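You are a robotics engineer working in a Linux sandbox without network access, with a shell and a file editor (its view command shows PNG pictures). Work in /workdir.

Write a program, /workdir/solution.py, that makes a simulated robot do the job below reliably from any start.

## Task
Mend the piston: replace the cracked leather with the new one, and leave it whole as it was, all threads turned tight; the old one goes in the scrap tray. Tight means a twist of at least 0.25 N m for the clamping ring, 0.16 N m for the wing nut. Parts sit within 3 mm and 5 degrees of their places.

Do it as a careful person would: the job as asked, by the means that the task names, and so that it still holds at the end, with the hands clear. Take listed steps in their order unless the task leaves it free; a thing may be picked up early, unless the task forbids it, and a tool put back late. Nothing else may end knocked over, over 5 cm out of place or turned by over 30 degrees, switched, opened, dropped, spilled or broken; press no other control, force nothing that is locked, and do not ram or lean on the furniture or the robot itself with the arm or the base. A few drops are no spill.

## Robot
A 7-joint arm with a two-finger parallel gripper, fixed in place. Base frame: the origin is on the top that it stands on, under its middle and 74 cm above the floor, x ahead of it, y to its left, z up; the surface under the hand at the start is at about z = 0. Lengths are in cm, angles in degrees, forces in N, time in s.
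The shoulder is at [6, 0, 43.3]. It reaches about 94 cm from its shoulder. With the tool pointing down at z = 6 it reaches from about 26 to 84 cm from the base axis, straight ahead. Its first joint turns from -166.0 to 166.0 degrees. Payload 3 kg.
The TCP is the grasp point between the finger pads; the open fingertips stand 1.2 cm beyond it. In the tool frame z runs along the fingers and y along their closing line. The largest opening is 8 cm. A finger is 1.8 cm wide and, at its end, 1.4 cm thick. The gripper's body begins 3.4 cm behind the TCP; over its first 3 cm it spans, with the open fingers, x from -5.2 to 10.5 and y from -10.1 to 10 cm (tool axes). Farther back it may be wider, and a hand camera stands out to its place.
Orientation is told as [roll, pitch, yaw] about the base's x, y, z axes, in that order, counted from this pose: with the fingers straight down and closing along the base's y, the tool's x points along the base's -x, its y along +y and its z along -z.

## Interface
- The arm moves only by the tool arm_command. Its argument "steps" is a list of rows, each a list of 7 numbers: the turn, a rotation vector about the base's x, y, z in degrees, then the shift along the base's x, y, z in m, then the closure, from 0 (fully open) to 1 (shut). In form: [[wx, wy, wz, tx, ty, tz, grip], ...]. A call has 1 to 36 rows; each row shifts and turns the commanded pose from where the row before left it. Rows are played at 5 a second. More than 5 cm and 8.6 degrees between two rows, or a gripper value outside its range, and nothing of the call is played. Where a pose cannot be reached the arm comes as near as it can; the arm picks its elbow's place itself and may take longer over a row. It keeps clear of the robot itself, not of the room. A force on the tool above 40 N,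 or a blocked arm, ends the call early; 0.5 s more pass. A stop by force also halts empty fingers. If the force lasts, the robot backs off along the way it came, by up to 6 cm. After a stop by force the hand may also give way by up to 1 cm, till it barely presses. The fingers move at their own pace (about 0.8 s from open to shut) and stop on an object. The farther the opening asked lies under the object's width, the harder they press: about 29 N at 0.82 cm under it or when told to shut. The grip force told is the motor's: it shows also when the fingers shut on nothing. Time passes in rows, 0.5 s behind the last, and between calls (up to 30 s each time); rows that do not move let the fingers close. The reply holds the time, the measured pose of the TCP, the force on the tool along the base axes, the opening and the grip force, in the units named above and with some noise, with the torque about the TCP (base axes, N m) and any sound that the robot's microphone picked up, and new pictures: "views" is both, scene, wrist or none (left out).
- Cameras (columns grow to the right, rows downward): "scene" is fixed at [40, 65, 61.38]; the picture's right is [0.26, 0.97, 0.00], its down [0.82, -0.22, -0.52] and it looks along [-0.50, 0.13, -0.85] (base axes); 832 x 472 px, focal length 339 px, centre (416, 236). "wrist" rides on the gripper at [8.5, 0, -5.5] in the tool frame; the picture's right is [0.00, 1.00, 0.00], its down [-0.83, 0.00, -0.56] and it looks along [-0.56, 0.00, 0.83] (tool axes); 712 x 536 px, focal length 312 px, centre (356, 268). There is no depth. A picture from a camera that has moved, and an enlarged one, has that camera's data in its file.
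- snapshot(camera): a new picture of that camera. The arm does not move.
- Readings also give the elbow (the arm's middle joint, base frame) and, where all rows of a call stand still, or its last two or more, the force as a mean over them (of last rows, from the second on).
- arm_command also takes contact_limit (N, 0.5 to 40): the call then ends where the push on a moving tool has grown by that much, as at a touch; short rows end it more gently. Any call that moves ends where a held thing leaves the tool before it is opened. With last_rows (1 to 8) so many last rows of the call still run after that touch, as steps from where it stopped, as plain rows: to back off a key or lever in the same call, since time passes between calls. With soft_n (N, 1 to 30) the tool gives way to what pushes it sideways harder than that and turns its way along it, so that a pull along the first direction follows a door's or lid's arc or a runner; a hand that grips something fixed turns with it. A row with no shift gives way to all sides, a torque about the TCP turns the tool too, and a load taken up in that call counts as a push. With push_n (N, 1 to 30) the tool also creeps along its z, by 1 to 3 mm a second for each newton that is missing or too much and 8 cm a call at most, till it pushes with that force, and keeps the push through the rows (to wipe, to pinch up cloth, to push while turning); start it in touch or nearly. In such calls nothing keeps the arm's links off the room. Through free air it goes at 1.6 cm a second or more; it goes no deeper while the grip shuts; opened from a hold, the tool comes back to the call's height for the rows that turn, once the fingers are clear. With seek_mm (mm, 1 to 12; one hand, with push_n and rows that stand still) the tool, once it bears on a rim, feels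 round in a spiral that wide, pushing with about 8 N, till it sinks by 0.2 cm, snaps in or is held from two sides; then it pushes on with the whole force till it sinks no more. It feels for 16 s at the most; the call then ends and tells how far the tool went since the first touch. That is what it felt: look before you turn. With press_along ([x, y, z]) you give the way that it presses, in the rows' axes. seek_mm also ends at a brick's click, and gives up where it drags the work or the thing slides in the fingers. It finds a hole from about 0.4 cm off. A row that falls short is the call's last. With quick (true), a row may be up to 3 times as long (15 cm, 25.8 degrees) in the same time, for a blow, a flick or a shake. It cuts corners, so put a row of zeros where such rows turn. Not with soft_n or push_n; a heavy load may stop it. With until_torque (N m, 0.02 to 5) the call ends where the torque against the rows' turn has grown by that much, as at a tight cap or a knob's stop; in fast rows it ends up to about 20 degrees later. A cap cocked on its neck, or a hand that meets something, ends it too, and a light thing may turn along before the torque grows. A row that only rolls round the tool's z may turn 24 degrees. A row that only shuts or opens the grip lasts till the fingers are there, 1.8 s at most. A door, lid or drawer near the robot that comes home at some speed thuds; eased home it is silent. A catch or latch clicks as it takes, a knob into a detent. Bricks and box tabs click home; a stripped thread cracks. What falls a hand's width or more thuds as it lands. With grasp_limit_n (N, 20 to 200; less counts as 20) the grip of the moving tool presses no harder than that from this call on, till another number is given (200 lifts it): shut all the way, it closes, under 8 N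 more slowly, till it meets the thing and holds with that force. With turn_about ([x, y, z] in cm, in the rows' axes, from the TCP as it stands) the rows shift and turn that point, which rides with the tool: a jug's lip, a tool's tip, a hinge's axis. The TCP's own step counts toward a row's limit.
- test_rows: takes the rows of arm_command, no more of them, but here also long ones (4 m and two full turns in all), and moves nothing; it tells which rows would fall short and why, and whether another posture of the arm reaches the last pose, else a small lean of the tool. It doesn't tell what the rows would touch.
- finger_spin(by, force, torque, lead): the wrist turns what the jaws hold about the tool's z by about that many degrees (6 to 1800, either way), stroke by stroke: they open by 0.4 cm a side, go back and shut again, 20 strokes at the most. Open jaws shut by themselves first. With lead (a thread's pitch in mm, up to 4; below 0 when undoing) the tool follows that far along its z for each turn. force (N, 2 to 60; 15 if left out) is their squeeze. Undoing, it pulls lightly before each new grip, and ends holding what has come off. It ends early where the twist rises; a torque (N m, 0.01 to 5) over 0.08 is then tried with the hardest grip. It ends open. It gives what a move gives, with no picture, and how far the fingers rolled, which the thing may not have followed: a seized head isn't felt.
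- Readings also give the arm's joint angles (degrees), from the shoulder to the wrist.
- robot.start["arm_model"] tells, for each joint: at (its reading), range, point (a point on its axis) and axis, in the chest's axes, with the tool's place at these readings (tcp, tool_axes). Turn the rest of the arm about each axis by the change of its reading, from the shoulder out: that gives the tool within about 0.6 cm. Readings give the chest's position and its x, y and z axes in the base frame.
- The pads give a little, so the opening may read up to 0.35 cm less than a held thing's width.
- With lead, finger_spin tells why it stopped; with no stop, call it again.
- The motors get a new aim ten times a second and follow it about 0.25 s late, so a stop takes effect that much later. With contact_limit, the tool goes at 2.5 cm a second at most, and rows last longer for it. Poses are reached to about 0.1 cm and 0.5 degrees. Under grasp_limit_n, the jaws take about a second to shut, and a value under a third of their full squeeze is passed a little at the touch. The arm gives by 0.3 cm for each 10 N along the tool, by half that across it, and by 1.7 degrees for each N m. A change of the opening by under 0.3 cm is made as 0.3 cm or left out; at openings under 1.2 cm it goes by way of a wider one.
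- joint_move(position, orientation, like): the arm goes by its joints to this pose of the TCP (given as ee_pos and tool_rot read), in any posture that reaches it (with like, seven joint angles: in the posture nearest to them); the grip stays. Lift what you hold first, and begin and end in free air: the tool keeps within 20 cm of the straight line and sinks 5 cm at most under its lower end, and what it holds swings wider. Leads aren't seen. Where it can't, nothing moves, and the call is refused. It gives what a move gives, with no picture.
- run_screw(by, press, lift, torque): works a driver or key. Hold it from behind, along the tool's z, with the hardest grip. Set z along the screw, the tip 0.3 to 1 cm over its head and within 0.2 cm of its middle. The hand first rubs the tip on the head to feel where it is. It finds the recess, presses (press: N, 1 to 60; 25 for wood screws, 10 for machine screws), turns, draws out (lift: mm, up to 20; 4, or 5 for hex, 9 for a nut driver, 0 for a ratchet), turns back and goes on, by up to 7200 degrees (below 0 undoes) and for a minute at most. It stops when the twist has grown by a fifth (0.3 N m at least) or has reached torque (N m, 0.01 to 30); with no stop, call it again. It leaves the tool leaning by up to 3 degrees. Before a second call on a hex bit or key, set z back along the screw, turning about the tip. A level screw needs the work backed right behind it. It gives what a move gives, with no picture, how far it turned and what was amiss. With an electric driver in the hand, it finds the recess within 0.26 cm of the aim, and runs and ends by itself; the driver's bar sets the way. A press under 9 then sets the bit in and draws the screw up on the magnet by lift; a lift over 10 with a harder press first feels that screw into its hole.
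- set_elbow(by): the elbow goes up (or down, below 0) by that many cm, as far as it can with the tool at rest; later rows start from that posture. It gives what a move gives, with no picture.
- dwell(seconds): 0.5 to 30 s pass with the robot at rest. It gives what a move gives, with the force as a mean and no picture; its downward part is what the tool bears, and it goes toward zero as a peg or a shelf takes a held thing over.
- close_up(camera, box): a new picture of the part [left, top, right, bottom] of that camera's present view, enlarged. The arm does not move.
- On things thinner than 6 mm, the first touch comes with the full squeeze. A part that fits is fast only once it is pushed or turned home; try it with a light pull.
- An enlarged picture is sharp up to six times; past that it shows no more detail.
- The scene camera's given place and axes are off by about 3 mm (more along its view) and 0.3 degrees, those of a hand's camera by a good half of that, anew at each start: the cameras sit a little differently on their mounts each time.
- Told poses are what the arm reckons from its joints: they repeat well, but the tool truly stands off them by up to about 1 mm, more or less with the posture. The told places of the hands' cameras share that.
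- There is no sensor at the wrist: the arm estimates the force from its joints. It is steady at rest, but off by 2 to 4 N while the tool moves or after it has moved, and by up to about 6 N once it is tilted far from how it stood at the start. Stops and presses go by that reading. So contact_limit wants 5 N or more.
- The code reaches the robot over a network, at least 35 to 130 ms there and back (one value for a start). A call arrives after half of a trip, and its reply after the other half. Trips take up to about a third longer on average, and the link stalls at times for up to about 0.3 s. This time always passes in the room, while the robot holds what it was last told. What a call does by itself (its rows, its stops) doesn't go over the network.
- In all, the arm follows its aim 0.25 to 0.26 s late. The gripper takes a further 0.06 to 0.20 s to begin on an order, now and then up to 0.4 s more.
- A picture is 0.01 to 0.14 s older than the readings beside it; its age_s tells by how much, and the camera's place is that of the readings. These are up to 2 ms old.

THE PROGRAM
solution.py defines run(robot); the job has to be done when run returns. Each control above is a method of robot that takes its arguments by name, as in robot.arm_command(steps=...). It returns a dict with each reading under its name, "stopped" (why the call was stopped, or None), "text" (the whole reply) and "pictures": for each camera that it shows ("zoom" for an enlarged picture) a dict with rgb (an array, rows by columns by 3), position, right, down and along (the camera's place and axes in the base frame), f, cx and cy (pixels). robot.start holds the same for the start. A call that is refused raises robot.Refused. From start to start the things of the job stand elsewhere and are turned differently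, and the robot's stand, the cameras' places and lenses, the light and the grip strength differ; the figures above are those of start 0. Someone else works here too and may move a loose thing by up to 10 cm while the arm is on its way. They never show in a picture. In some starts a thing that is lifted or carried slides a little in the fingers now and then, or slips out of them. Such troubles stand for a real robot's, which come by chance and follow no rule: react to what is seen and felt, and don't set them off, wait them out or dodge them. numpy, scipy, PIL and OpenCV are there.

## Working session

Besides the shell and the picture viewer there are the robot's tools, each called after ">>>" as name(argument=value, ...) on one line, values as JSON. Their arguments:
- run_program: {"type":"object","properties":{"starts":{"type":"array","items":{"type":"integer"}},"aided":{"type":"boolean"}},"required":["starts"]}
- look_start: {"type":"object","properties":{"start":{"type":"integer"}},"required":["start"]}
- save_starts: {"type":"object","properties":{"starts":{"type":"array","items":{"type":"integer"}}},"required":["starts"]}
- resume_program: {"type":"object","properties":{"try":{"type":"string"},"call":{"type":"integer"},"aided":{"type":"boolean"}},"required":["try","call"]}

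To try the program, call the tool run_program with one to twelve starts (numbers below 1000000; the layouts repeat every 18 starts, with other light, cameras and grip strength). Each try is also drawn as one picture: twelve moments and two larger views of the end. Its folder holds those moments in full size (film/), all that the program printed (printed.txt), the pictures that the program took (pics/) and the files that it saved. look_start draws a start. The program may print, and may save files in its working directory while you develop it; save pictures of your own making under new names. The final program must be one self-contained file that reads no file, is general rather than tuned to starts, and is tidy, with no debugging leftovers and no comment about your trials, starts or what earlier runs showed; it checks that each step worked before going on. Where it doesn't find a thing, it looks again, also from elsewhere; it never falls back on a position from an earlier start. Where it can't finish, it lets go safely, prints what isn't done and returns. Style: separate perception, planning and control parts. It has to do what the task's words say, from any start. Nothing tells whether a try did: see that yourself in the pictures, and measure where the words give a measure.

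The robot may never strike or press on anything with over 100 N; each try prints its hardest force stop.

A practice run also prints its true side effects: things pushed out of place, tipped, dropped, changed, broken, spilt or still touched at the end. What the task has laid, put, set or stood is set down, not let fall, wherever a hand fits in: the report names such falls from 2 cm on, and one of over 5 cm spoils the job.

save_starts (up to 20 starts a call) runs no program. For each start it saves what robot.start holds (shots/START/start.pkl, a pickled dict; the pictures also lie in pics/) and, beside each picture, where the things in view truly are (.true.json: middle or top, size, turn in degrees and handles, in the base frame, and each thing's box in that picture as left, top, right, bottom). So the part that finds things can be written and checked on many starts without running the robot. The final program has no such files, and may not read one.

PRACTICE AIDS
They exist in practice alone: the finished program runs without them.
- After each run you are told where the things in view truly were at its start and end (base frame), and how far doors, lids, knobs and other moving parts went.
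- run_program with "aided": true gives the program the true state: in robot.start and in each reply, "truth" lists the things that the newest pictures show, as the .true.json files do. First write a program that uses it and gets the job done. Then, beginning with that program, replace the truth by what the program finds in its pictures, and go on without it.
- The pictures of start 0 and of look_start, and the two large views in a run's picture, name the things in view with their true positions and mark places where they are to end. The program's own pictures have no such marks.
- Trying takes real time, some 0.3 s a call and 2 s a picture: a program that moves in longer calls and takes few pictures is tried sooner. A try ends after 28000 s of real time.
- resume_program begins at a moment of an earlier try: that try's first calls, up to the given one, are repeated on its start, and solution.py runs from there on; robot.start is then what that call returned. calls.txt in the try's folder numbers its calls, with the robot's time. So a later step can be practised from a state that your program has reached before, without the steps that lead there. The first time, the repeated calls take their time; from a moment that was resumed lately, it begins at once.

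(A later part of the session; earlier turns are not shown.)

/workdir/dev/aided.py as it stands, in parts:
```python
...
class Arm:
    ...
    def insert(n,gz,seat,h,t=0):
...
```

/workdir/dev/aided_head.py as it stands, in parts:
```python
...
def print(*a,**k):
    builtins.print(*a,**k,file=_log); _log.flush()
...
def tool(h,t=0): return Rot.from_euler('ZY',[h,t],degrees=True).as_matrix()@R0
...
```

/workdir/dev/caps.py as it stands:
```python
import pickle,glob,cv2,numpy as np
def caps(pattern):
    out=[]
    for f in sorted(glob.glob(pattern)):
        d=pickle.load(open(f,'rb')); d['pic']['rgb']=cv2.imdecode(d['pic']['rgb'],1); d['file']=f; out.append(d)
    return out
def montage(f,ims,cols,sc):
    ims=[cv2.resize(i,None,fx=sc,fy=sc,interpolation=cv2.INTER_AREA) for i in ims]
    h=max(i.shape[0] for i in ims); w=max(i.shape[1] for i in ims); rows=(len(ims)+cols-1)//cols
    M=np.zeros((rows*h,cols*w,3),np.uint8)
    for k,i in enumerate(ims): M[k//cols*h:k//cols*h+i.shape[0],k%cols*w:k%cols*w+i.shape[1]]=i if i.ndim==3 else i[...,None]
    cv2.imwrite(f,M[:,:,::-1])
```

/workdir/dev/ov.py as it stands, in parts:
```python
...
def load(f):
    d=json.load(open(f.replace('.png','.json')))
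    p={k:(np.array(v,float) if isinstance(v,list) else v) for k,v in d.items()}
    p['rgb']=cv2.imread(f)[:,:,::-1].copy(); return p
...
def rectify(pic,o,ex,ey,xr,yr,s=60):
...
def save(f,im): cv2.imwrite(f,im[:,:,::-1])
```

View /workdir/pics/a.png

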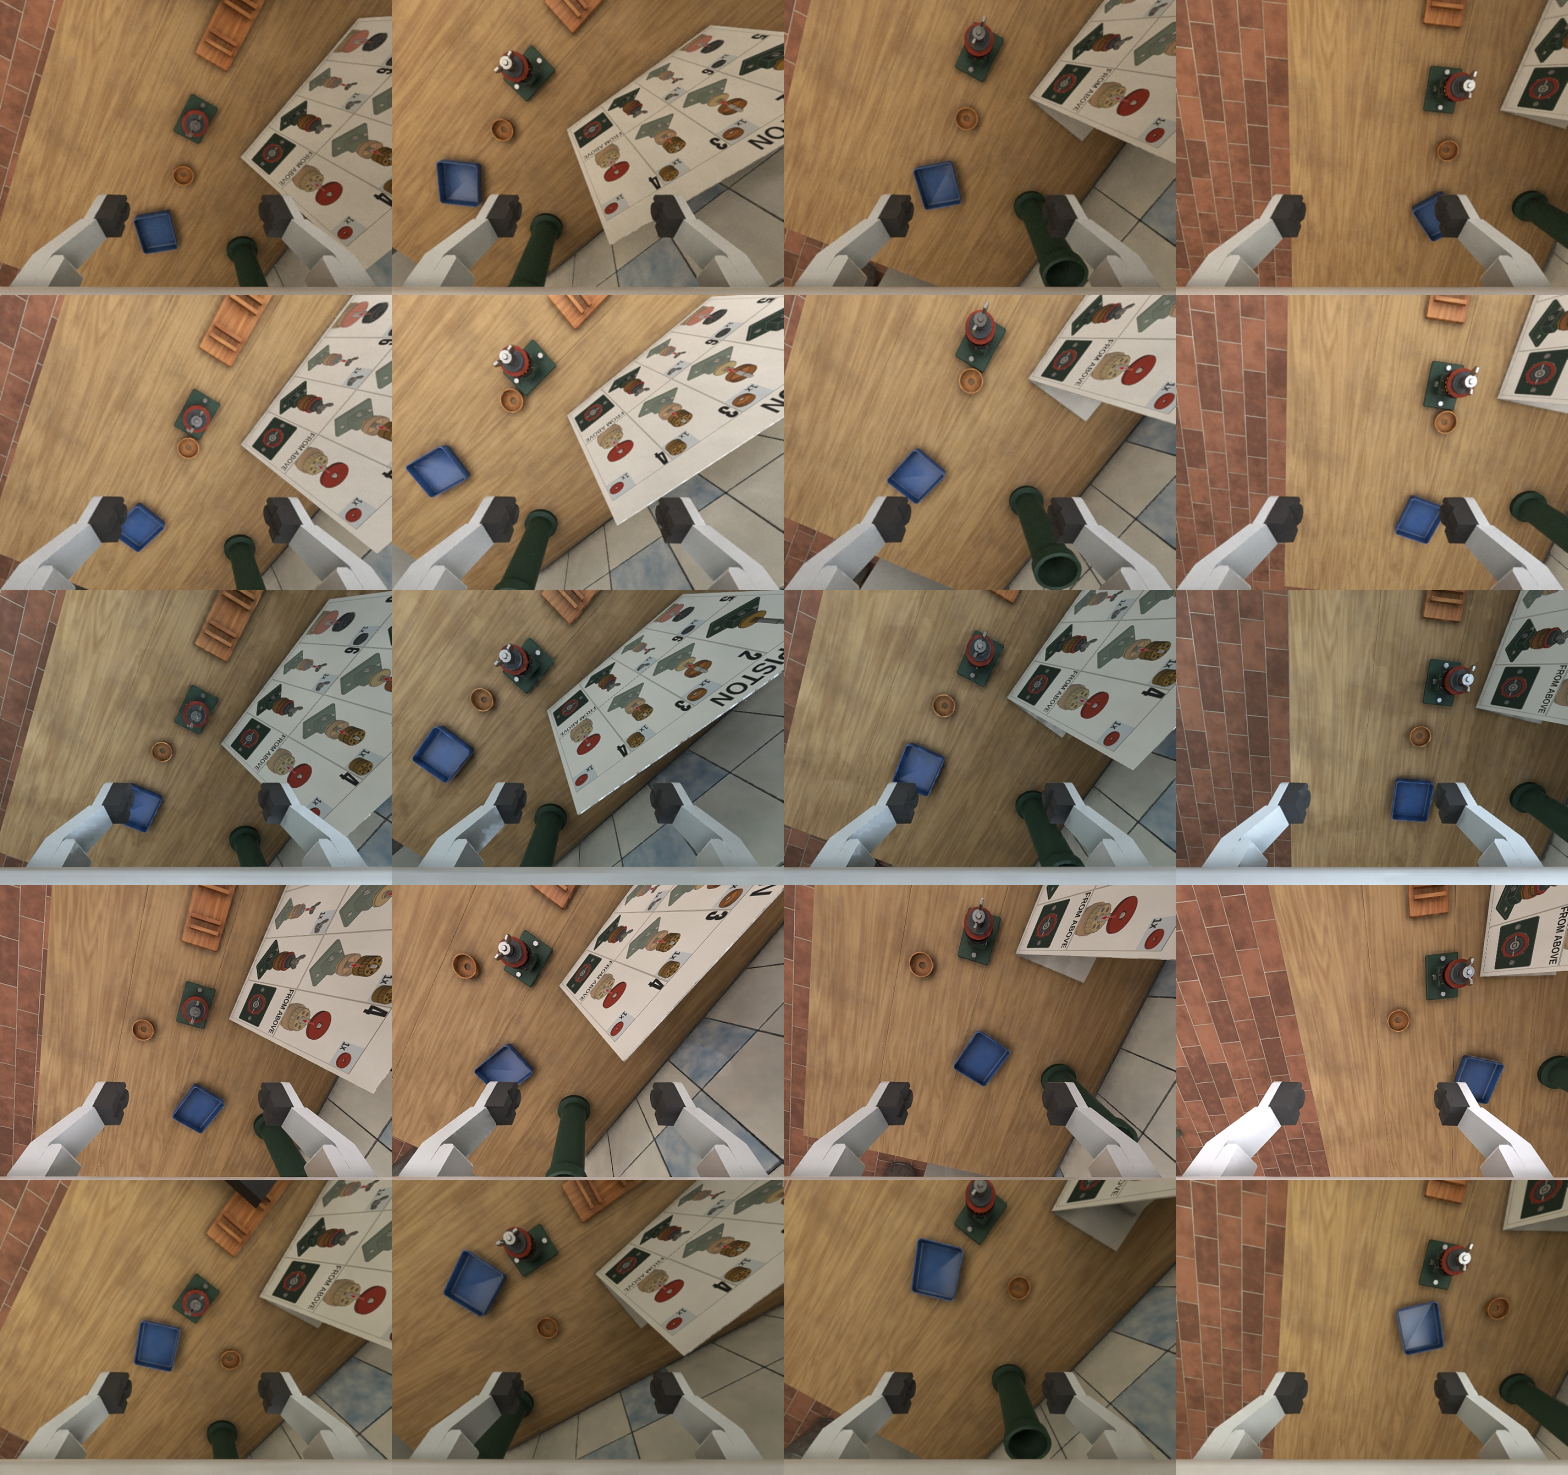

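View /workdir/pics/b.png

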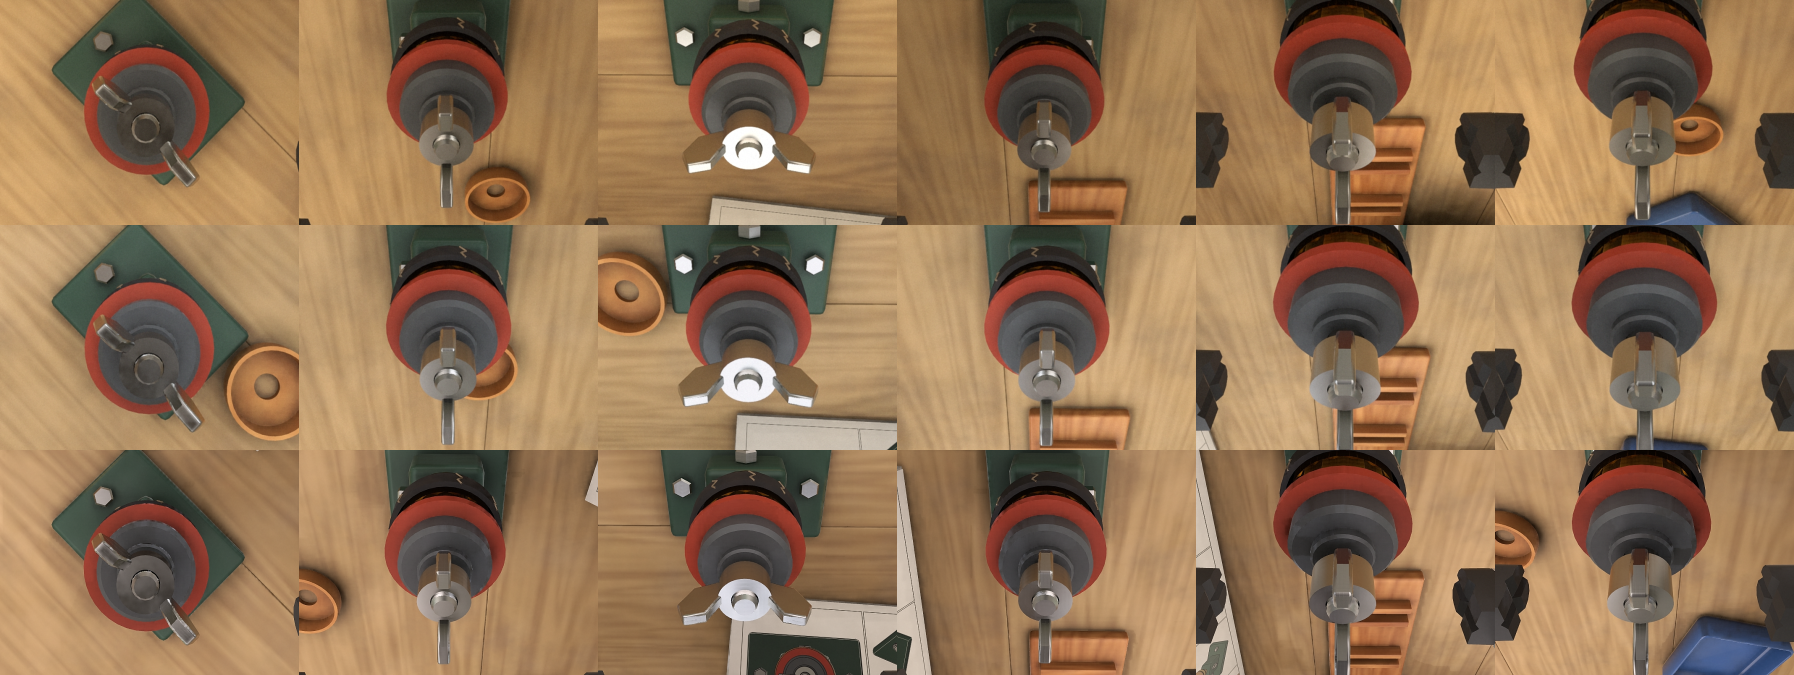

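```bash
cd /workdir; python3 - <<'E'
import sys; sys.path.insert(0,'dev')
from ov import *
ims=[]
for f,zr in (('runs/003_start5/pics/006_zoom.png',(5,15)),('runs/002_start5/pics/028_zoom.png',(5,15)),('runs/005_start5/pics/114_zoom.png',(5,15))):
    p=load(f); print(p['position'],p['along'],p['f'])
    ims.append(rectify(p,(52,23,0),(1,0,0),(0,0,1),(-3.5,3.5),zr,s=80))
save('pics/a.png',np.hstack(ims))
E
```

```text
[52.1   3.11 10.57] [-1.000e-04  9.986e-01 -5.210e-02] 1063.8
[52.04  3.89 24.01] [ 0.0051  0.7659 -0.6429] 759.2
[52.02  3.2  12.23] [ 0.0029  0.9901 -0.14  ] 1758.1
```

View /workdir/pics/a.png

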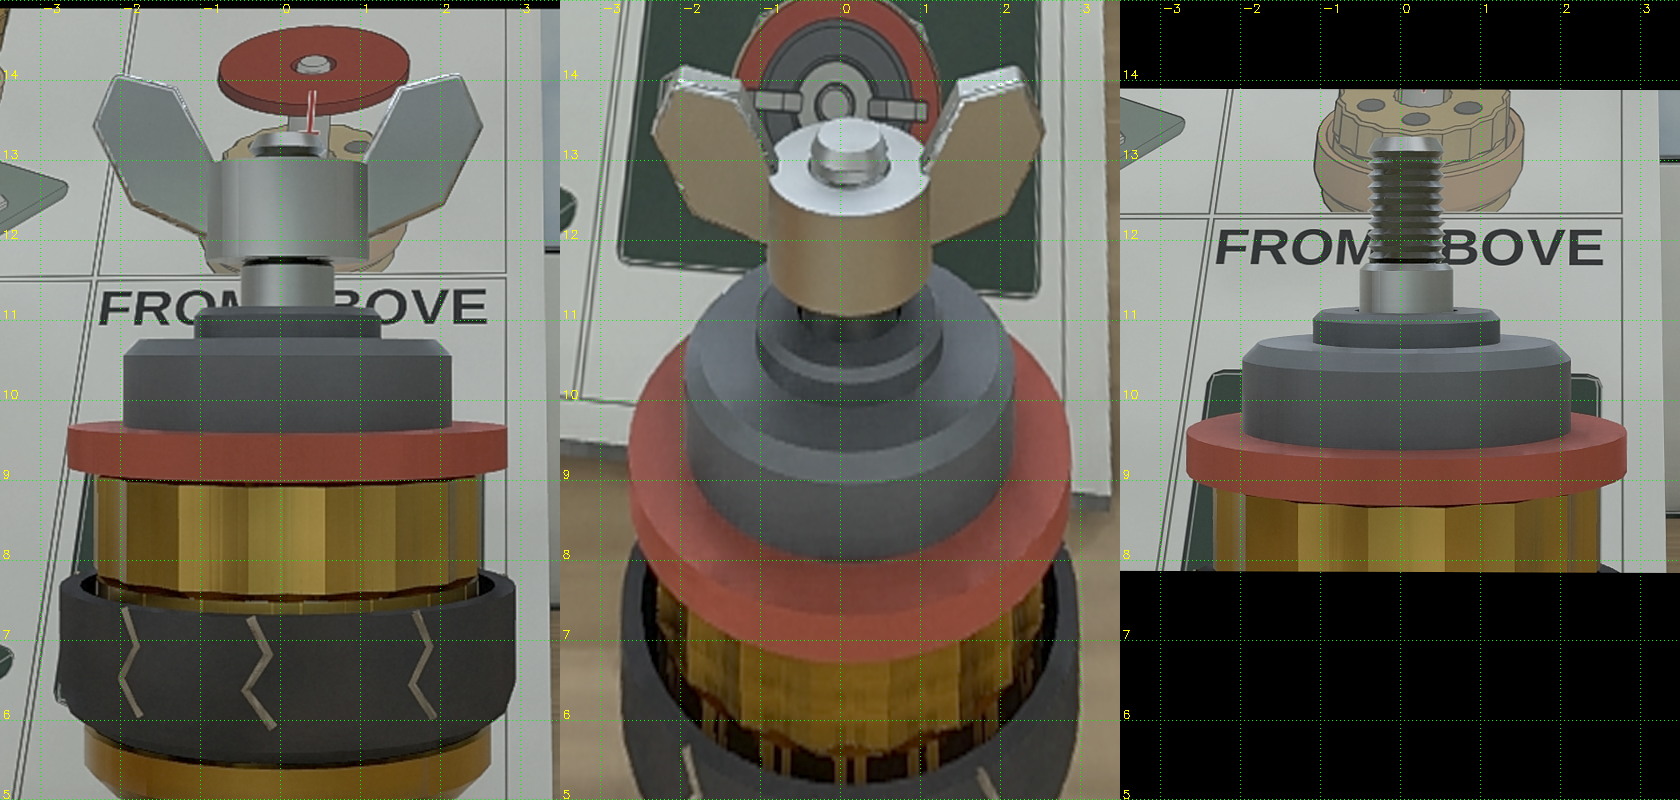

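```bash
cd /workdir; cat > src/a_head.py <<'E'
"""Mends the pump piston: strips it, scraps the cracked leather and rebuilds it on the new one.

Lengths are in cm, angles in degrees, forces in N and twists in N m. The tool's orientation is a
heading (about the vertical) and a tilt (the hand's body leans toward the heading).
"""
import itertools
import math
from dataclasses import dataclass, replace

import cv2
import numpy as np
from scipy import ndimage
from scipy.optimize import least_squares
from scipy.spatial.transform import Rotation

UP = np.array([0.0, 0.0, 1.0])
FINGERS_DOWN = np.diag([-1.0, 1.0, -1.0])
FULL_OPENING = 8.0


def turn(vector):
    """The rotation matrix of a rotation vector in degrees."""
    return Rotation.from_rotvec(vector, degrees=True).as_matrix()


def tool_axes(heading, tilt):
    return turn(heading * UP) @ turn([0.0, tilt, 0.0]) @ FINGERS_DOWN


def direction(heading):
    return turn(heading * UP)[:, 0]


def at_height(point, z):
    return np.array([point[0], point[1], z], float)


def apart(a, b):
    """The distance between two points as seen from above."""
    return math.hypot(a[0] - b[0], a[1] - b[1])


def grid(*axes):
    return np.stack(np.meshgrid(*axes, indexing="ij"), -1).astype(float)


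def span(reach, step):
    count = round(reach / step)
    return np.arange(-count, count + 1) * step


@dataclass(frozen=True)
class Pose:
    position: np.ndarray
    axes: np.ndarray

    @staticmethod
    def upright(position, yaw=0.0):
        return Pose(np.array(position, float), turn(yaw * UP))

    @property
    def yaw(self):
        return math.degrees(math.atan2(self.axes[1, 0], self.axes[0, 0]))

    @property
    def lean(self):
        return math.degrees(math.acos(np.clip(self.axes[2, 2], -1.0, 1.0)))

    def outward(self, points):
        return points @ self.axes.T + self.position

    def inward(self, points):
        return (points - self.position) @ self.axes

    def nudged(self, change):
        """This pose after a shift (first three numbers) and a turn (last three)."""
        return Pose(self.position + change[:3], turn(change[3:]) @ self.axes)

E
cat > src/b_perception.py <<'E'

# ----------------------------------------------------------------------------------------------
# Perception
# ----------------------------------------------------------------------------------------------

# A colour is (log red/green, log blue/green, log green), counted from that of the table's wood.
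# Each class is a box of such values: its lowest and its highest corner.
WOOD = ((-0.07, -0.14, -1.2), (0.08, 0.10, 0.7))
WARM = ((-0.08, -0.50, -1.5), (0.45, 0.19, 0.8))
GREY = ((-0.32, 0.17, -1.2), (-0.09, 0.50, 1.2))
DARK_GREY = ((-0.36, 0.20, -1.3), (-0.10, 0.55, -0.15))
BLACK = ((-0.34, 0.18, -2.6), (-0.08, 0.55, -0.6))
RED = ((0.32, -0.08, -1.5), (0.90, 0.36, -0.2))
TAN = ((0.08, -0.40, -1.0), (0.36, -0.04, 0.3))
BRASS = ((-0.14, -1.20, -1.0), (0.25, -0.20, 0.7))
GREEN = ((-0.80, 0.00, -1.6), (-0.36, 0.42, -0.1))
BLUE = ((-1.00, 0.55, -1.5), (-0.28, 1.10, 0.4))
WOOD_FROM_WHITE = np.array([0.20, -0.32])
EDGE_WEIGHTS = np.array([2.0, 2.0, 1.0], np.float32)


def likeness(colours, box):
    """1 for colours inside the class, falling to 0 just outside it."""
    outside = np.maximum(np.subtract(box[0], colours), np.subtract(colours, box[1]))
    return np.clip(1.0 - (outside / (0.06, 0.06, 0.25)).max(-1), 0.0, 1.0)


class Picture:
    """A picture of the hand camera, with the tool's pose at that moment."""

    def __init__(self, shot, tool, opening, mount, wood=None):
        self.focal, self.centre = shot["f"], np.array([shot["cx"], shot["cy"]]) - 0.5
        self.tool = tool
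        self.mount = mount
        axes = np.column_stack([shot["right"], shot["down"], shot["along"]])
        self._camera_in_tool = Pose(tool.inward(np.array(shot["position"])), tool.axes.T @ axes)
        level = np.log(cv2.GaussianBlur(shot["rgb"].astype(np.float32), (0, 0), 0.8) + 6.0)
        red, green, blue = np.moveaxis(level, -1, 0)
        colour = np.stack([red - green, blue - green, green], -1)
        self.open_view = self._beside_hand(colour.shape[:2], opening)
        self.wood = self._wood_colour(colour, wood)
        self.colour = (colour - self.wood).astype(np.float32)
        self._blurred = {}

    def camera(self, mount=None):
        """The camera's pose; the mount is the shift and turn by which it sits off its told place."""
        local = self._camera_in_tool.nudged(self.mount if mount is None else mount)
        return Pose(self.tool.outward(local.position), self.tool.axes @ local.axes)

    def project(self, points, mount=None):
        local = self.camera(mount).inward(points)
        return self.centre + self.focal * local[..., :2] / np.maximum(local[..., 2:], 0.1)

    def on_plane(self, pixels, z):
        camera = self.camera()
        flat = (np.asarray(pixels, float) - self.centre) / self.focal
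        rays = np.concatenate([flat, np.ones_like(flat[..., :1])], -1) @ camera.axes.T
        return camera.position + rays * (z - camera.position[2]) / np.minimum(rays[..., 2:], -0.05)

    def scale(self, point):
        """Pixels to the cm at a point."""
        return self.focal / max(self.camera().inward(point)[2], 3.0)

    def shows(self, pixels):
        return self.sample(self.open_view, pixels, border=cv2.BORDER_CONSTANT) > 0.99

    def edge_image(self, blur):
        blur = max(round(blur * 2) / 2, 0.5)
        if blur not in self._blurred:
            self._blurred[blur] = cv2.GaussianBlur(self.colour * EDGE_WEIGHTS, (0, 0), blur)
        return self._blurred[blur]

    @staticmethod
    def sample(image, pixels, border=cv2.BORDER_REPLICATE):
        flat = np.clip(pixels, -9.0, 9999.0).astype(np.float32).reshape(-1, 2)
        padded = np.pad(flat, ((0, 1024 - len(flat) % 1024), (0, 0))).reshape(-1, 1024, 2)
        values = cv2.remap(image, padded, None, cv2.INTER_LINEAR, borderMode=border)
        return values.reshape(-1, *image.shape[2:])[:len(flat)].reshape(*pixels.shape[:-1], *image.shape[2:])

    def _beside_hand(self, size, opening):
        """1 where neither a finger nor the palm is in the picture."""
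        mask = np.ones(size, np.float32)
        inner = opening / 2 - 0.05
        finger = np.array([(x, inner + out, z) for x in (-1.1, 1.1)
                           for out, z in ((0.0, 1.35), (1.7, 1.35), (0.0, -4.0), (3.3, -4.0))])
        palm = grid([-2.0, 1.7], [-9.0, 9.0], [-3.3, -5.0]).reshape(-1, 3)
        for corners in (finger, finger * (1, -1, 1), palm):
            outline = cv2.convexHull(self.project(self.tool.outward(corners)).astype(np.int32))
            cv2.fillConvexPoly(mask, outline, 0.0)
        return mask

    def _wood_colour(self, colour, known):
        """The table's colour: the commonest one near that known, or near what the white fingers suggest."""
        pixels = colour[::4, ::4].reshape(-1, 3)
        seen = self.open_view[::4, ::4].ravel() > 0
        if known is None:
            finger = colour[470:500, np.r_[60:100, 612:652]].reshape(-1, 3)
            known = np.median(finger, 0) + (*WOOD_FROM_WHITE, -0.2)
        wood = np.array(known)
        for reach in (0.09, 0.06, 0.04):
            near = seen & (np.abs(pixels[:, :2] - wood[:2]) < (reach, 1.4 * reach)).all(1)
            if near.mean() < 0.03:
                break
            wood = np.median(pixels[near], 0)
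        return wood


class Shape:
    """A thing as the camera sees it: its edges, its coloured faces and the solid that hides them.

    A body is a profile of (radius, height) corners. It is swept round the z axis, or, where a
    thickness is given, it stands as two flat wings in the x-z plane.
    """

    CELL = 0.02

    def __init__(self, bodies, faces):
        self.bodies, self.faces = bodies, faces
        edges = [self._wing_edges(*body) if body[1] else self._rims(body[0]) for body in bodies]
        self.points, self.tangents = (np.concatenate(parts) for parts in zip(*edges))
        self.face_points = [self._circle(radius, z, 24)[0] for radius, z, _ in faces]
        self.middle = UP * (self.points[:, 2].min() + self.points[:, 2].max()) / 2
        self.size = np.linalg.norm(self.points - self.middle, axis=1).max()
        self.winged = any(thickness for _, thickness in bodies)
        self._sections = [self._section(profile) for profile, _ in bodies]

    def raised(self, height):
        return Shape([([(r, z + height) for r, z in profile], thickness) for profile, thickness in self.bodies],
                     [(radius, z + height, colour) for radius, z, colour in self.faces])

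    def __add__(self, other):
        return Shape(self.bodies + other.bodies, self.faces + other.faces)

    def hides(self, points, eye):
        """Which of the points the solid hides from the eye (both in the shape's frame)."""
        rays = eye - points
        rays /= np.linalg.norm(rays, axis=1, keepdims=True)
        probes = points[:, None] + rays[:, None] * np.geomspace(0.1, 8.0, 40)[:, None]
        hidden = np.zeros(len(points), bool)
        for (_, thickness), section in zip(self.bodies, self._sections):
            radius = np.abs(probes[..., 0]) if thickness else np.hypot(probes[..., 0], probes[..., 1])
            row = np.clip(probes[..., 2] / self.CELL, 0, section.shape[0] - 1).astype(int)
            column = np.clip(radius / self.CELL, 0, section.shape[1] - 1).astype(int)
            inside = section[row, column]
            hidden |= (inside & (np.abs(probes[..., 1]) < thickness / 2) if thickness else inside).any(1)
        return hidden

    def _section(self, profile):
        corners = np.round(np.array(profile) / self.CELL).astype(np.int32)
        section = np.zeros(corners.max(0)[::-1] + 3, np.uint8)
        cv2.fillPoly(section, [corners], 1)
        return ndimage.binary_erosion(section)

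    @staticmethod
    def _circle(radius, z, count):
        angle = (np.arange(count) + 0.5) * 2 * np.pi / count
        cos, sin, zero = np.cos(angle), np.sin(angle), np.zeros(count)
        return np.stack([radius * cos, radius * sin, zero + z], 1), np.stack([-sin, cos, zero], 1)

    def _rims(self, profile):
        circles = [self._circle(r, z, round(16 + 16 * r)) for r, z in profile if r > 0]
        return tuple(np.concatenate(parts) for parts in zip(*circles))

    @staticmethod
    def _wing_edges(profile, thickness):
        points, tangents = [], []
        for (a, b), side, face in itertools.product(zip(profile, profile[1:]), (-1, 1), (-0.5, 0.5)):
            start, end = (np.array([side * r, face * thickness, z]) for r, z in (a, b))
            points += [start + (end - start) * share for share in (0.125, 0.375, 0.625, 0.875)]
            tangents += [(end - start) / np.linalg.norm(end - start)] * 4
        return np.array(points), np.array(tangents)


def outline(picture, shape, pose):
    """The shape's edge points that face the camera, and the edges' normals in the picture."""
    seen = ~shape.hides(shape.points, pose.inward(picture.camera().position))
    points, tangents = shape.points[seen], shape.tangents[seen]
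    along = picture.project(pose.outward(points + 0.01 * tangents)) - picture.project(pose.outward(points))
    along /= np.linalg.norm(along, axis=1, keepdims=True) + 1e-9
    return points, along[:, ::-1] * (1, -1)


def colour_match(picture, shape, pose, shifts=np.zeros((1, 3))):
    """For each shift of the pose, how well the shape's faces have their colours (0 to 1)."""
    eye, shares = pose.inward(picture.camera().position), []
    for points, (_, _, colour) in zip(shape.face_points, shape.faces):
        points = points[~shape.hides(points, eye)]
        if len(points) > 3:
            pixels = picture.project(pose.outward(points) + shifts[:, None])
            shown = picture.shows(pixels)
            alike = likeness(picture.sample(picture.colour, pixels), colour) * shown
            shares.append(alike.sum(1) / np.maximum(shown.sum(1), 0.6 * len(points)))
    return np.mean(shares, 0) if shares else np.zeros(len(shifts))


def edge_match(picture, shape, pose, shifts, tolerance):
    """For each shift of the pose, how well the picture has edges where the shape has (0 to 1)."""
    points, normals = outline(picture, shape, pose)
    reach = max(tolerance * picture.scale(pose.outward(shape.middle)), 1.0)
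    image = picture.edge_image(0.5 * reach)
    pixels = picture.project(pose.outward(points) + shifts[:, None])
    step = np.linalg.norm(picture.sample(image, pixels + reach * normals)
                          - picture.sample(image, pixels - reach * normals), axis=-1)
    shown = picture.shows(pixels)
    return (step / (step + 0.25) * shown).sum(1) / np.maximum(shown.sum(1), 0.6 * len(points))


def best_pose(picture, shape, poses, shifts, tolerance):
    """The best of the poses, each tried with each shift."""
    shifts = shifts.reshape(-1, 3)
    scores = np.array([edge_match(picture, shape, pose, shifts, tolerance)
                       + 0.3 * colour_match(picture, shape, pose, shifts) for pose in poses])
    pose, shift = np.unravel_index(scores.argmax(), scores.shape)
    return Pose(poses[pose].position + shifts[shift], poses[pose].axes)


def nearby_edges(picture, shape, pose, reach):
    """Pairs the shape's edge points with the picture's edges within reach (cm) of them.

    Gives the points, their normals, the pixels found and the share of points that found one.
    """
    points, normals = outline(picture, shape, pose)
    pixels = picture.project(pose.outward(points))
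    shown = picture.shows(pixels)
    points, normals, pixels = points[shown], normals[shown], pixels[shown]
    scale = picture.scale(pose.outward(shape.middle))
    offsets = span(max(reach * scale, 1.0) + 1.0, 0.5)
    line = picture.sample(picture.edge_image(0.015 * scale),
                          pixels[:, None] + offsets[:, None] * normals[:, None])
    slope = np.linalg.norm(line[:, 2:] - line[:, :-2], axis=-1)
    peak = (slope[:, 1:-1] > slope[:, :-2]) & (slope[:, 1:-1] >= slope[:, 2:]) & (slope[:, 1:-1] > 0.025)
    offsets = offsets[2:-2]
    merit = peak * np.sqrt(slope[:, 1:-1]) * (1.0 - 0.5 * (offsets / offsets[-1]) ** 2)
    found = peak.any(1)
    pixels = pixels + offsets[merit.argmax(1), None] * normals
    return points[found], normals[found], pixels[found], found.sum() / max(len(found), 0.5 * len(shown), 1)


def refine(pictures, shape, pose, freedom, mount_freedom=np.zeros(6), reaches=(0.14, 0.08, 0.05)):
    """Fits the pose, and the camera's mount with it, to the pictures' edges.

    The freedoms tell how far each of the six numbers is likely to be off; 0 keeps one as it is.
    """
    spread = np.concatenate([freedom, mount_freedom])
    free = spread > 0
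    mount, values = pictures[0].mount, np.zeros(free.sum())

    def unpack(values):
        change = np.zeros(12)
        change[free] = values * spread[free]
        return pose.nudged(change[:6]), mount + change[6:]

    def misses(values, pairs):
        moved, moved_mount = unpack(values)
        gaps = [((picture.project(moved.outward(points), moved_mount) - pixels) * normals).sum(1)
                / picture.scale(moved.position) / 0.025 for picture, (points, normals, pixels, _) in pairs]
        gaps = np.concatenate(gaps)
        return np.concatenate([0.5 * np.sign(gaps) * np.sqrt(np.log1p(gaps ** 2)), values])

    for reach in reaches:
        pairs = [(picture, nearby_edges(picture, shape, unpack(values)[0], reach)) for picture in pictures]
        values = least_squares(misses, values, args=(pairs,), max_nfev=15).x
        for picture in pictures:
            picture.mount = unpack(values)[1]
    return unpack(values)[0]

E
cat > src/c_parts.py <<'E'

def leather_cup(colour):
    profile = [(0.85, 0.0), (2.5, 0.0), (2.85, 0.45), (2.85, 1.7), (2.6, 1.7), (2.55, 0.4), (0.85, 0.4)]
    return Shape([(profile, 0)], [(1.2, 0.4, colour), (1.9, 0.4, colour), (2.72, 1.7, colour)])


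OLD_LEATHER_SHAPE = leather_cup(BLACK)
NEW_LEATHER_SHAPE = leather_cup(TAN)
RING_SHAPE = Shape([([(0.8, 0.0), (2.4, 0.0), (2.4, 2.8), (0.8, 2.8)], 0)],
                   [(1.05, 2.8, BRASS), (2.15, 2.8, BRASS)])
RUBBER_SHAPE = Shape([([(0.65, 0.0), (2.74, 0.0), (2.74, 0.5), (0.65, 0.5)], 0)],
                     [(1.0, 0.5, RED), (2.45, 0.5, RED)])
WEIGHT_SHAPE = Shape([([(0.65, 0.0), (2.05, 0.0), (2.05, 0.92), (1.85, 1.12), (1.16, 1.12), (1.14, 1.47),
                        (0.65, 1.5)], 0)], [(0.9, 1.5, DARK_GREY), (1.7, 1.12, DARK_GREY)])
NUT_SHAPE = Shape([([(0.5, 0.0), (1.0, 0.0), (1.0, 1.2), (0.5, 1.2)], 0),
                   ([(1.0, 0.38), (1.92, 0.73), (2.42, 1.7), (2.1, 2.33), (1.42, 2.17), (1.0, 1.25)], 0.4)],
                  [(0.75, 1.2, GREY)])
ROD_SHAPE = Shape([([(0.0, 7.7), (0.6, 7.7), (0.6, 11.8), (0.47, 11.8), (0.47, 13.4), (0.0, 13.4)], 0)], [])
STACK = ROD_SHAPE + RUBBER_SHAPE.raised(9.2) + WEIGHT_SHAPE.raised(9.7) + NUT_SHAPE.raised(11.8)
E
cat > dev/lib.py <<'E'
import sys,glob; sys.path.insert(0,'/workdir/dev')
from caps import *
for _f in sorted(glob.glob('/workdir/src/[a-z]_*.py')): exec(compile(open(_f).read(),_f,'exec'))
np.set_printoptions(precision=3,suppress=True,linewidth=200)
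def mk(d,mount=np.zeros(6),wood=None):
    r=d['reading']; tool=Pose(np.array(r['ee_pos'],float),Rotation.from_euler('xyz',r['tool_rot'],degrees=True).as_matrix()@FINGERS_DOWN)
    p=Picture(d['pic'],tool,r['gripper_width'],mount,wood); p.rgb=d['pic']['rgb']; return p
def draw(p,shape,pose,im=None):
    im=p.rgb.copy() if im is None else im
    pts,n=outline(p,shape,pose); px=p.project(pose.outward(pts)); sh=p.shows(px)
    for (u,v),s in zip(px,sh): cv2.circle(im,(int(round(u*8)),int(round(v*8))),12,(0,255,0) if s else (255,0,255),-1,cv2.LINE_AA,3)
    return im
E
cat > dev/t1.py <<'E'
exec(open('/workdir/dev/lib.py').read())
import time
ims=[]
for s in range(12):
    C=caps(f'runs/018_start{s}/cap_*.pkl'); w=mk(C[0]).wood
    T=C[-1]['truth']; P=at_height(T['wing nut']['centre'],0); py=T['wing nut']['yaw']
    pics=[mk(d,wood=w) for d in C if 'cal' in d['tag']]
    t=time.time()
    p0=best_pose(pics[0],STACK,[Pose.upright(P+[0.3,-0.2,0],y) for y in range(0,180,6)],grid(span(0.8,0.1),span(0.8,0.1),[0]),0.08)
    t1=time.time()-t
    ps=[best_pose(p,STACK,[p0],grid(span(0.5,0.05),span(0.5,0.05),[0]),0.05) for p in pics]
    pose=refine(pics,STACK,p0,[1,1,0,0,0,5],[.2,.2,.2,.2,.2,.2],reaches=(0.35,0.25,0.14,0.08,0.05))
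    print(s,(p0.position-P)[:2],round(p0.yaw-py),'fit',(pose.position-P)[:2],round(pose.yaw-py,1),'mount',pics[0].mount,np.array([nearby_edges(p,STACK,pose,0.04)[3] for p in pics]).round(2),round(t1,1),round(time.time()-t,1))
    if s==3: ims=[draw(p,STACK,pose) for p in pics]
montage('pics/a.png',ims,3,0.9)
E
python3 dev/t1.py
```

```text
0 [-0.2 -0.2] -3 fit [-0.172 -0.072] -1.2 mount [-0.151  0.144  0.052  0.036  0.157  0.199] [0.69 0.77 0.78 0.8  0.8  0.83] 0.4 0.9
1 [ 0.  -0.1] 0 fit [-0.039  0.028] -1.3 mount [-0.137  0.001  0.238  0.065  0.158 -0.077] [0.65 0.82 0.72 0.76 0.88 0.86] 0.4 0.9
2 [-0.1  0.2] 0 fit [0.126 0.068] -0.5 mount [-0.275  0.023 -0.071 -0.071  0.214  0.075] [0.6  0.76 0.8  0.73 0.82 0.83] 0.4 0.9
3 [ 0.1 -0.3] 0 fit [ 0.022 -0.109] -0.2 mount [-0.441 -0.164  0.626 -0.136  0.266 -0.67 ] [0.76 0.8  0.41 0.33 0.36 0.82] 0.4 0.9
4 [-0.2  0. ] 0 fit [-0.097 -0.064] 0.2 mount [-0.326  0.108  0.155  0.291  0.045  0.065] [0.65 0.75 0.8  0.7  0.82 0.86] 0.4 1.0
5 [0.  0.1] 0 fit [0.065 0.028] 0.9 mount [ 0.011 -0.09  -0.288 -0.258  0.412 -0.16 ] [0.86 0.62 0.71 0.77 0.85 0.85] 0.4 0.9
6 [-0.1  0.1] 0 fit [0.037 0.031] 0.4 mount [ 0.097  0.008 -0.253 -0.2    0.186 -0.001] [0.64 0.55 0.79 0.75 0.84 0.85] 0.4 0.9
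7 [ 0.  -0.2] 0 fit [ 0.005 -0.087] -1.3 mount [-0.133  0.172  0.114  0.118  0.552  0.073] [0.53 0.81 0.72 0.81 0.86 0.85] 0.4 0.9
8 [ 0.  -0.1] 0 fit [-0.032 -0.081] -0.9 mount [-0.11   0.013  0.091  0.092  0.13   0.078] [0.68 0.79 0.78 0.78 0.86 0.87] 0.4 0.9
9 [-0.2  0. ] 0 fit [ 0.009 -0.065] -0.7 mount [-0.139  0.089 -0.207  0.054  0.325  0.079] [0.78 0.76 0.78 0.81 0.82 0.75] 0.4 0.9
10 [0.  0.1] 0 fit [0.063 0.054] -0.4 mount [-0.338  0.027  0.157 -0.104  0.291  0.125] [0.51 0.71 0.77 0.71 0.79 0.82] 0.4 0.9
11 [ 0.1 -0.2] 0 fit [-0.051 -0.061] -0.1 mount [-0.044 -0.041  0.16  -0.085  0.387  0.083] [0.72 0.75 0.77 0.69 0.84 0.82] 0.4 1.0
```

View /workdir/pics/a.png

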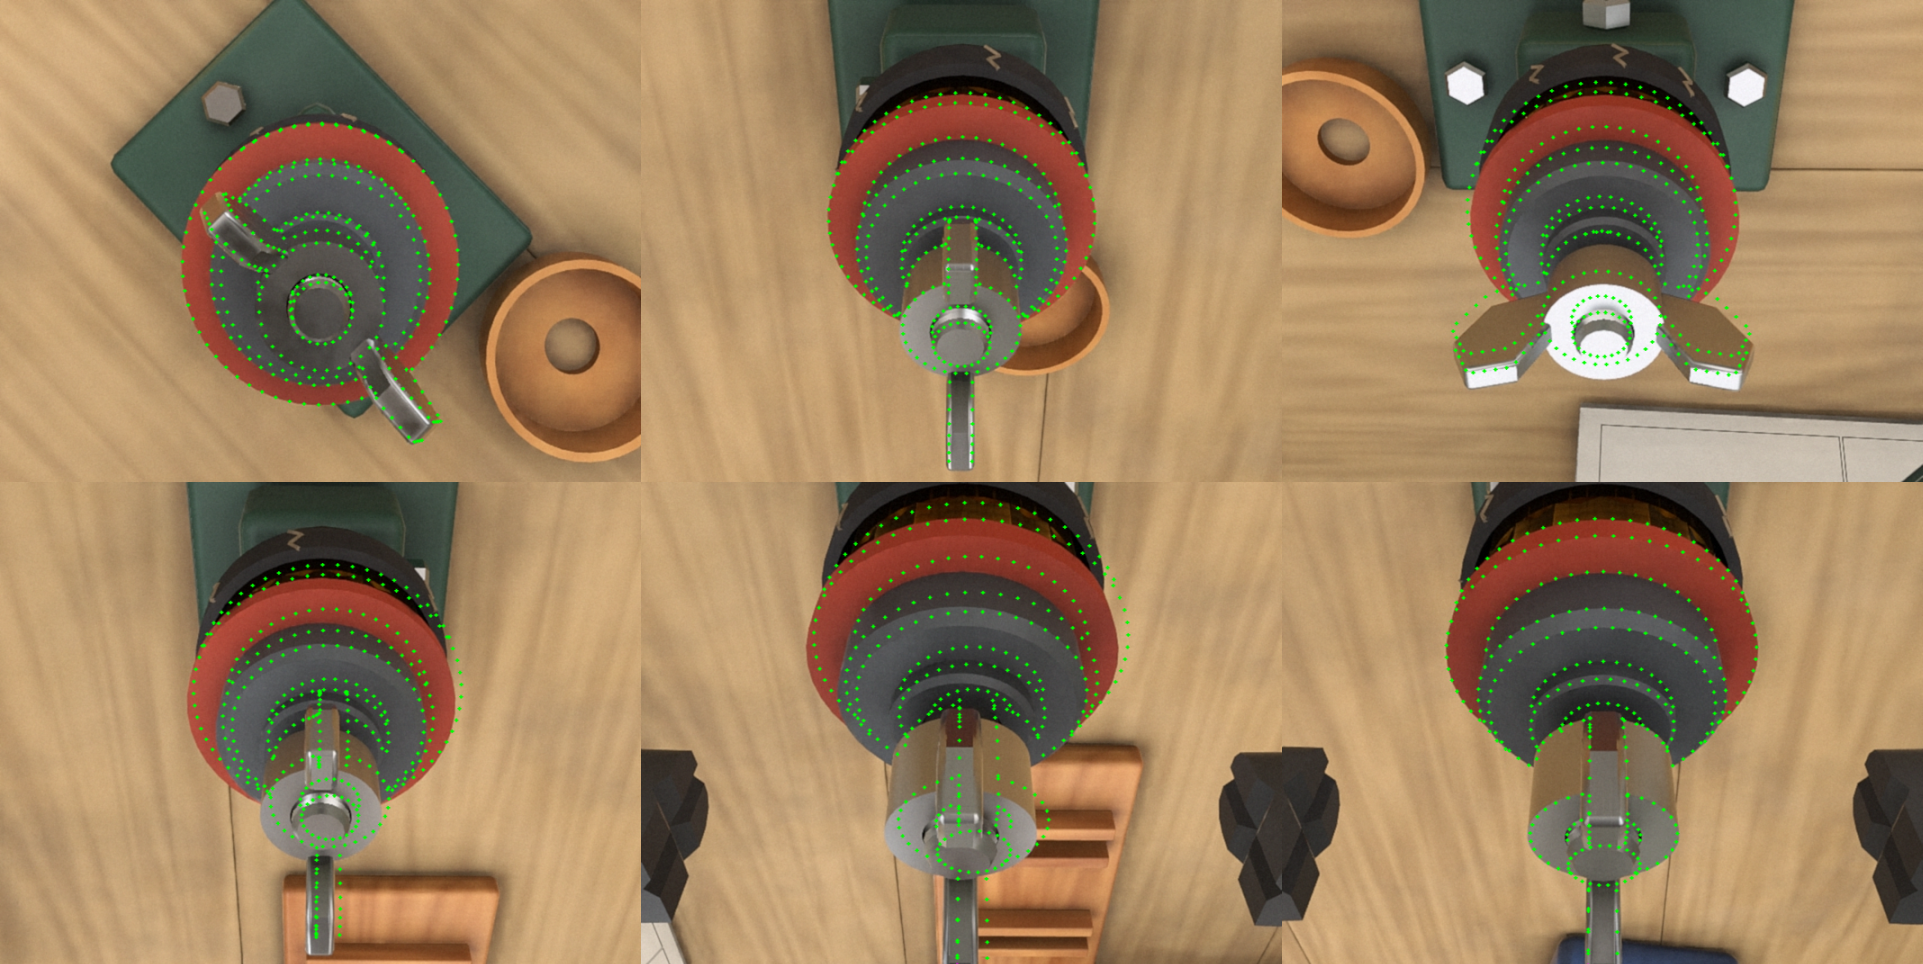

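```bash
cd /workdir; python3 - <<'E'
s=open('src/b_perception.py').read()
i=s.index('def refine(')
s=s[:i]+'''def solve(pairings, pose, freedom, mount_freedom=np.zeros(6)):
    """The pose and the camera mount that best lay paired edge points on their pixels.

    The freedoms tell how far each of the six numbers is likely to be off; 0 keeps one as it is.
    """
    spread = np.concatenate([freedom, mount_freedom])
    free = spread > 0
    mount = pairings[0][0].mount

    def unpack(values):
        change = np.zeros(12)
        change[free] = values * spread[free]
        return pose.nudged(change[:6]), mount + change[6:]

    def misses(values, robust):
        moved, moved_mount = unpack(values)
        gaps = np.concatenate([((picture.project(moved.outward(points), moved_mount) - pixels) * normals).sum(1)
                               / picture.scale(pose.outward(points.mean(0))) / 0.025
                               for picture, (points, normals, pixels, _) in pairings])
        return np.concatenate([0.5 * (np.sign(gaps) * np.sqrt(np.log1p(gaps ** 2)) if robust else gaps), values])

    values = np.zeros(free.sum())
    for robust in (False, True):
        values = least_squares(misses, values, args=(robust,), max_nfev=12).x
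    return unpack(values)


def refine(picture, shape, pose, freedom):
    for reach in (0.13, 0.08, 0.05):
        edges = nearby_edges(picture, shape, pose, reach)
        if len(edges[0]) > 10:
            pose = solve([(picture, edges)], pose, freedom)[0]
    return pose

'''
open('src/b_perception.py','w').write(s)
E
cat > dev/t1.py <<'E'
exec(open('/workdir/dev/lib.py').read())
import time,re
ims=[];M=[]
for s in range(12):
    C=caps(f'runs/018_start{s}/cap_*.pkl'); w=mk(C[0]).wood
    T=C[-1]['truth']; P=at_height(T['wing nut']['centre'],0); py=T['wing nut']['yaw']
    pics=[mk(d,wood=w) for d in C if 'cal' in d['tag']]
    t=time.time()
    p0=best_pose(pics[0],STACK,[Pose.upright(P+[0.3,-0.2,0],y) for y in range(0,180,6)],grid(span(0.8,0.1),span(0.8,0.1),[0]),0.08)
    ps=[refine(p,STACK,best_pose(p,STACK,[p0],grid(span(0.9,0.06),span(0.9,0.06),[0]),0.05),[.3,.3,.3,0,0,3]) for p in pics]
    pairs=[(p,nearby_edges(p,STACK,q,0.05)) for p,q in zip(pics,ps)]
    pose,mount=solve(pairs,p0,[1,1,ZF:=float(sys.argv[1]),0,0,5],[.2,.2,.2,.2,.2,.2])
    for p in pics: p.mount=mount
    L=[l for l in open(f'runs/018_start{s}/log.txt') if l.startswith('grip')]
    g=lambda l:[np.array(eval(x)) for x in re.findall(r'\[.*?\]',l)]
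    a,b=g(L[2]),g(L[3]); y=direction(py+90); touch=(a[0]+0.015*(a[2]-b[2])-P)@y
    print(s,'fit',(pose.position-P),'y',round((pose.position-P)@y,3),'touch',round(touch,3),round(pose.yaw-py,1),'mount',mount,np.array([nearby_edges(p,STACK,pose,0.04)[3] for p in pics]).round(2),round(time.time()-t,1)); M.append(mount)
    if s==3: ims=[draw(p,STACK,pose) for p in pics]
montage('pics/a.png',ims,3,0.9); print(np.mean(M,0),np.std(M,0))
E
python3 dev/t1.py 0;python3 dev/t1.py 0.3
```

```text
0 fit [-0.173 -0.074  0.   ] y 0.07 touch -0.004 -1.3 mount [-0.135  0.134  0.062 -0.004  0.077  0.184] [0.71 0.78 0.77 0.77 0.81 0.83] 1.0
1 fit [-0.038  0.029  0.   ] y 0.029 touch -0.031 0.7 mount [-0.13  -0.005  0.254  0.031  0.09  -0.06 ] [0.68 0.81 0.7  0.72 0.85 0.83] 1.0
2 fit [0.125 0.069 0.   ] y 0.069 touch 0.098 -0.2 mount [-0.256  0.023 -0.063 -0.124  0.125  0.135] [0.66 0.73 0.79 0.71 0.81 0.82] 1.0
3 fit [-0.105 -0.024  0.   ] y -0.024 touch 0.003 -0.3 mount [-0.273  0.055  0.58  -0.105  0.303  0.263] [0.69 0.79 0.74 0.69 0.73 0.78] 1.0
4 fit [-0.1   -0.063  0.   ] y -0.063 touch -0.087 -0.4 mount [-0.322  0.093  0.146  0.131  0.031  0.198] [0.67 0.75 0.8  0.65 0.83 0.88] 1.0
5 fit [0.069 0.025 0.   ] y 0.025 touch 0.02 0.8 mount [ 0.016 -0.065 -0.291 -0.17   0.417 -0.131] [0.88 0.71 0.73 0.77 0.87 0.83] 1.0
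6 fit [0.039 0.032 0.   ] y 0.032 touch -0.041 0.5 mount [ 0.11   0.035 -0.256 -0.033  0.156 -0.025] [0.64 0.58 0.79 0.76 0.87 0.83] 0.9
7 fit [ 0.003 -0.085  0.   ] y -0.085 touch -0.08 0.6 mount [-0.089  0.183  0.134  0.045  0.334  0.238] [0.66 0.84 0.7  0.81 0.88 0.83] 1.0
8 fit [-0.033 -0.079  0.   ] y -0.079 touch -0.05 0.3 mount [-0.106 -0.016  0.103 -0.072  0.086  0.105] [0.68 0.8  0.79 0.79 0.86 0.86] 1.0
9 fit [ 0.011 -0.071  0.   ] y -0.071 touch -0.041 0.7 mount [-0.117  0.094 -0.197  0.078  0.237  0.069] [0.75 0.75 0.78 0.82 0.82 0.81] 1.0
10 fit [0.058 0.063 0.   ] y 0.063 touch -0.036 -0.5 mount [-0.282  0.05   0.167 -0.128  0.037  0.299] [0.59 0.66 0.74 0.72 0.77 0.81] 1.0
11 fit [-0.051 -0.061  0.   ] y -0.061 touch -0.023 -0.4 mount [-0.039 -0.048  0.164 -0.004  0.365 -0.049] [0.73 0.78 0.77 0.75 0.82 0.84] 0.9
[-0.135  0.045  0.067 -0.029  0.188  0.102] [0.124 0.07  0.232 0.089 0.131 0.136]
0 fit [-0.166 -0.075  0.15 ] y 0.064 touch -0.004 -1.2 mount [-0.219  0.121 -0.076  0.004  0.386  0.09 ] [0.86 0.8  0.78 0.79 0.83 0.84] 1.0
1 fit [-0.032  0.022  0.175] y 0.022 touch -0.031 0.7 mount [-0.22  -0.023  0.086  0.054  0.428 -0.212] [0.9  0.8  0.74 0.78 0.81 0.81] 1.0
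2 fit [0.132 0.059 0.187] y 0.059 touch 0.098 -0.2 mount [-0.356  0.006 -0.242 -0.109  0.513  0.017] [0.88 0.76 0.81 0.76 0.87 0.8 ] 1.0
3 fit [-0.104 -0.025  0.03 ] y -0.025 touch 0.003 -0.3 mount [-0.299  0.056  0.562 -0.089  0.381  0.258] [0.69 0.79 0.76 0.69 0.74 0.78] 0.9
4 fit [-0.094 -0.07   0.154] y -0.07 touch -0.087 -0.2 mount [-0.406  0.074  0.006  0.122  0.337  0.091] [0.87 0.81 0.82 0.69 0.84 0.86] 0.9
5 fit [0.078 0.017 0.1  ] y 0.017 touch 0.02 0.7 mount [-0.033 -0.057 -0.386 -0.111  0.615 -0.169] [0.9  0.82 0.77 0.81 0.87 0.69] 0.9
6 fit [0.051 0.022 0.204] y 0.022 touch -0.041 0.4 mount [ 0.012  0.024 -0.46   0.029  0.556 -0.176] [0.84 0.71 0.81 0.77 0.84 0.8 ] 0.9
7 fit [ 0.009 -0.09   0.202] y -0.09 touch -0.08 0.8 mount [-0.19   0.165 -0.048  0.072  0.695  0.093] [0.89 0.81 0.74 0.81 0.87 0.78] 0.9
8 fit [-0.029 -0.084  0.169] y -0.084 touch -0.05 0.3 mount [-0.195 -0.028 -0.057 -0.006  0.416 -0.065] [0.88 0.82 0.8  0.81 0.87 0.9 ] 0.9
9 fit [ 0.014 -0.075  0.104] y -0.075 touch -0.041 0.7 mount [-0.176  0.089 -0.295  0.101  0.456  0.002] [0.86 0.75 0.8  0.84 0.82 0.81] 0.9
10 fit [0.068 0.055 0.204] y 0.055 touch -0.036 -0.3 mount [-0.398  0.03  -0.028 -0.089  0.486  0.127] [0.88 0.74 0.77 0.73 0.8  0.81] 0.9
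11 fit [-0.047 -0.065  0.101] y -0.065 touch -0.023 -0.2 mount [-0.095 -0.056  0.067  0.024  0.574 -0.138] [0.84 0.75 0.78 0.75 0.83 0.78] 0.9
[-0.215  0.033 -0.073  0.     0.487 -0.007] [0.129 0.067 0.256 0.079 0.102 0.14 ]
```

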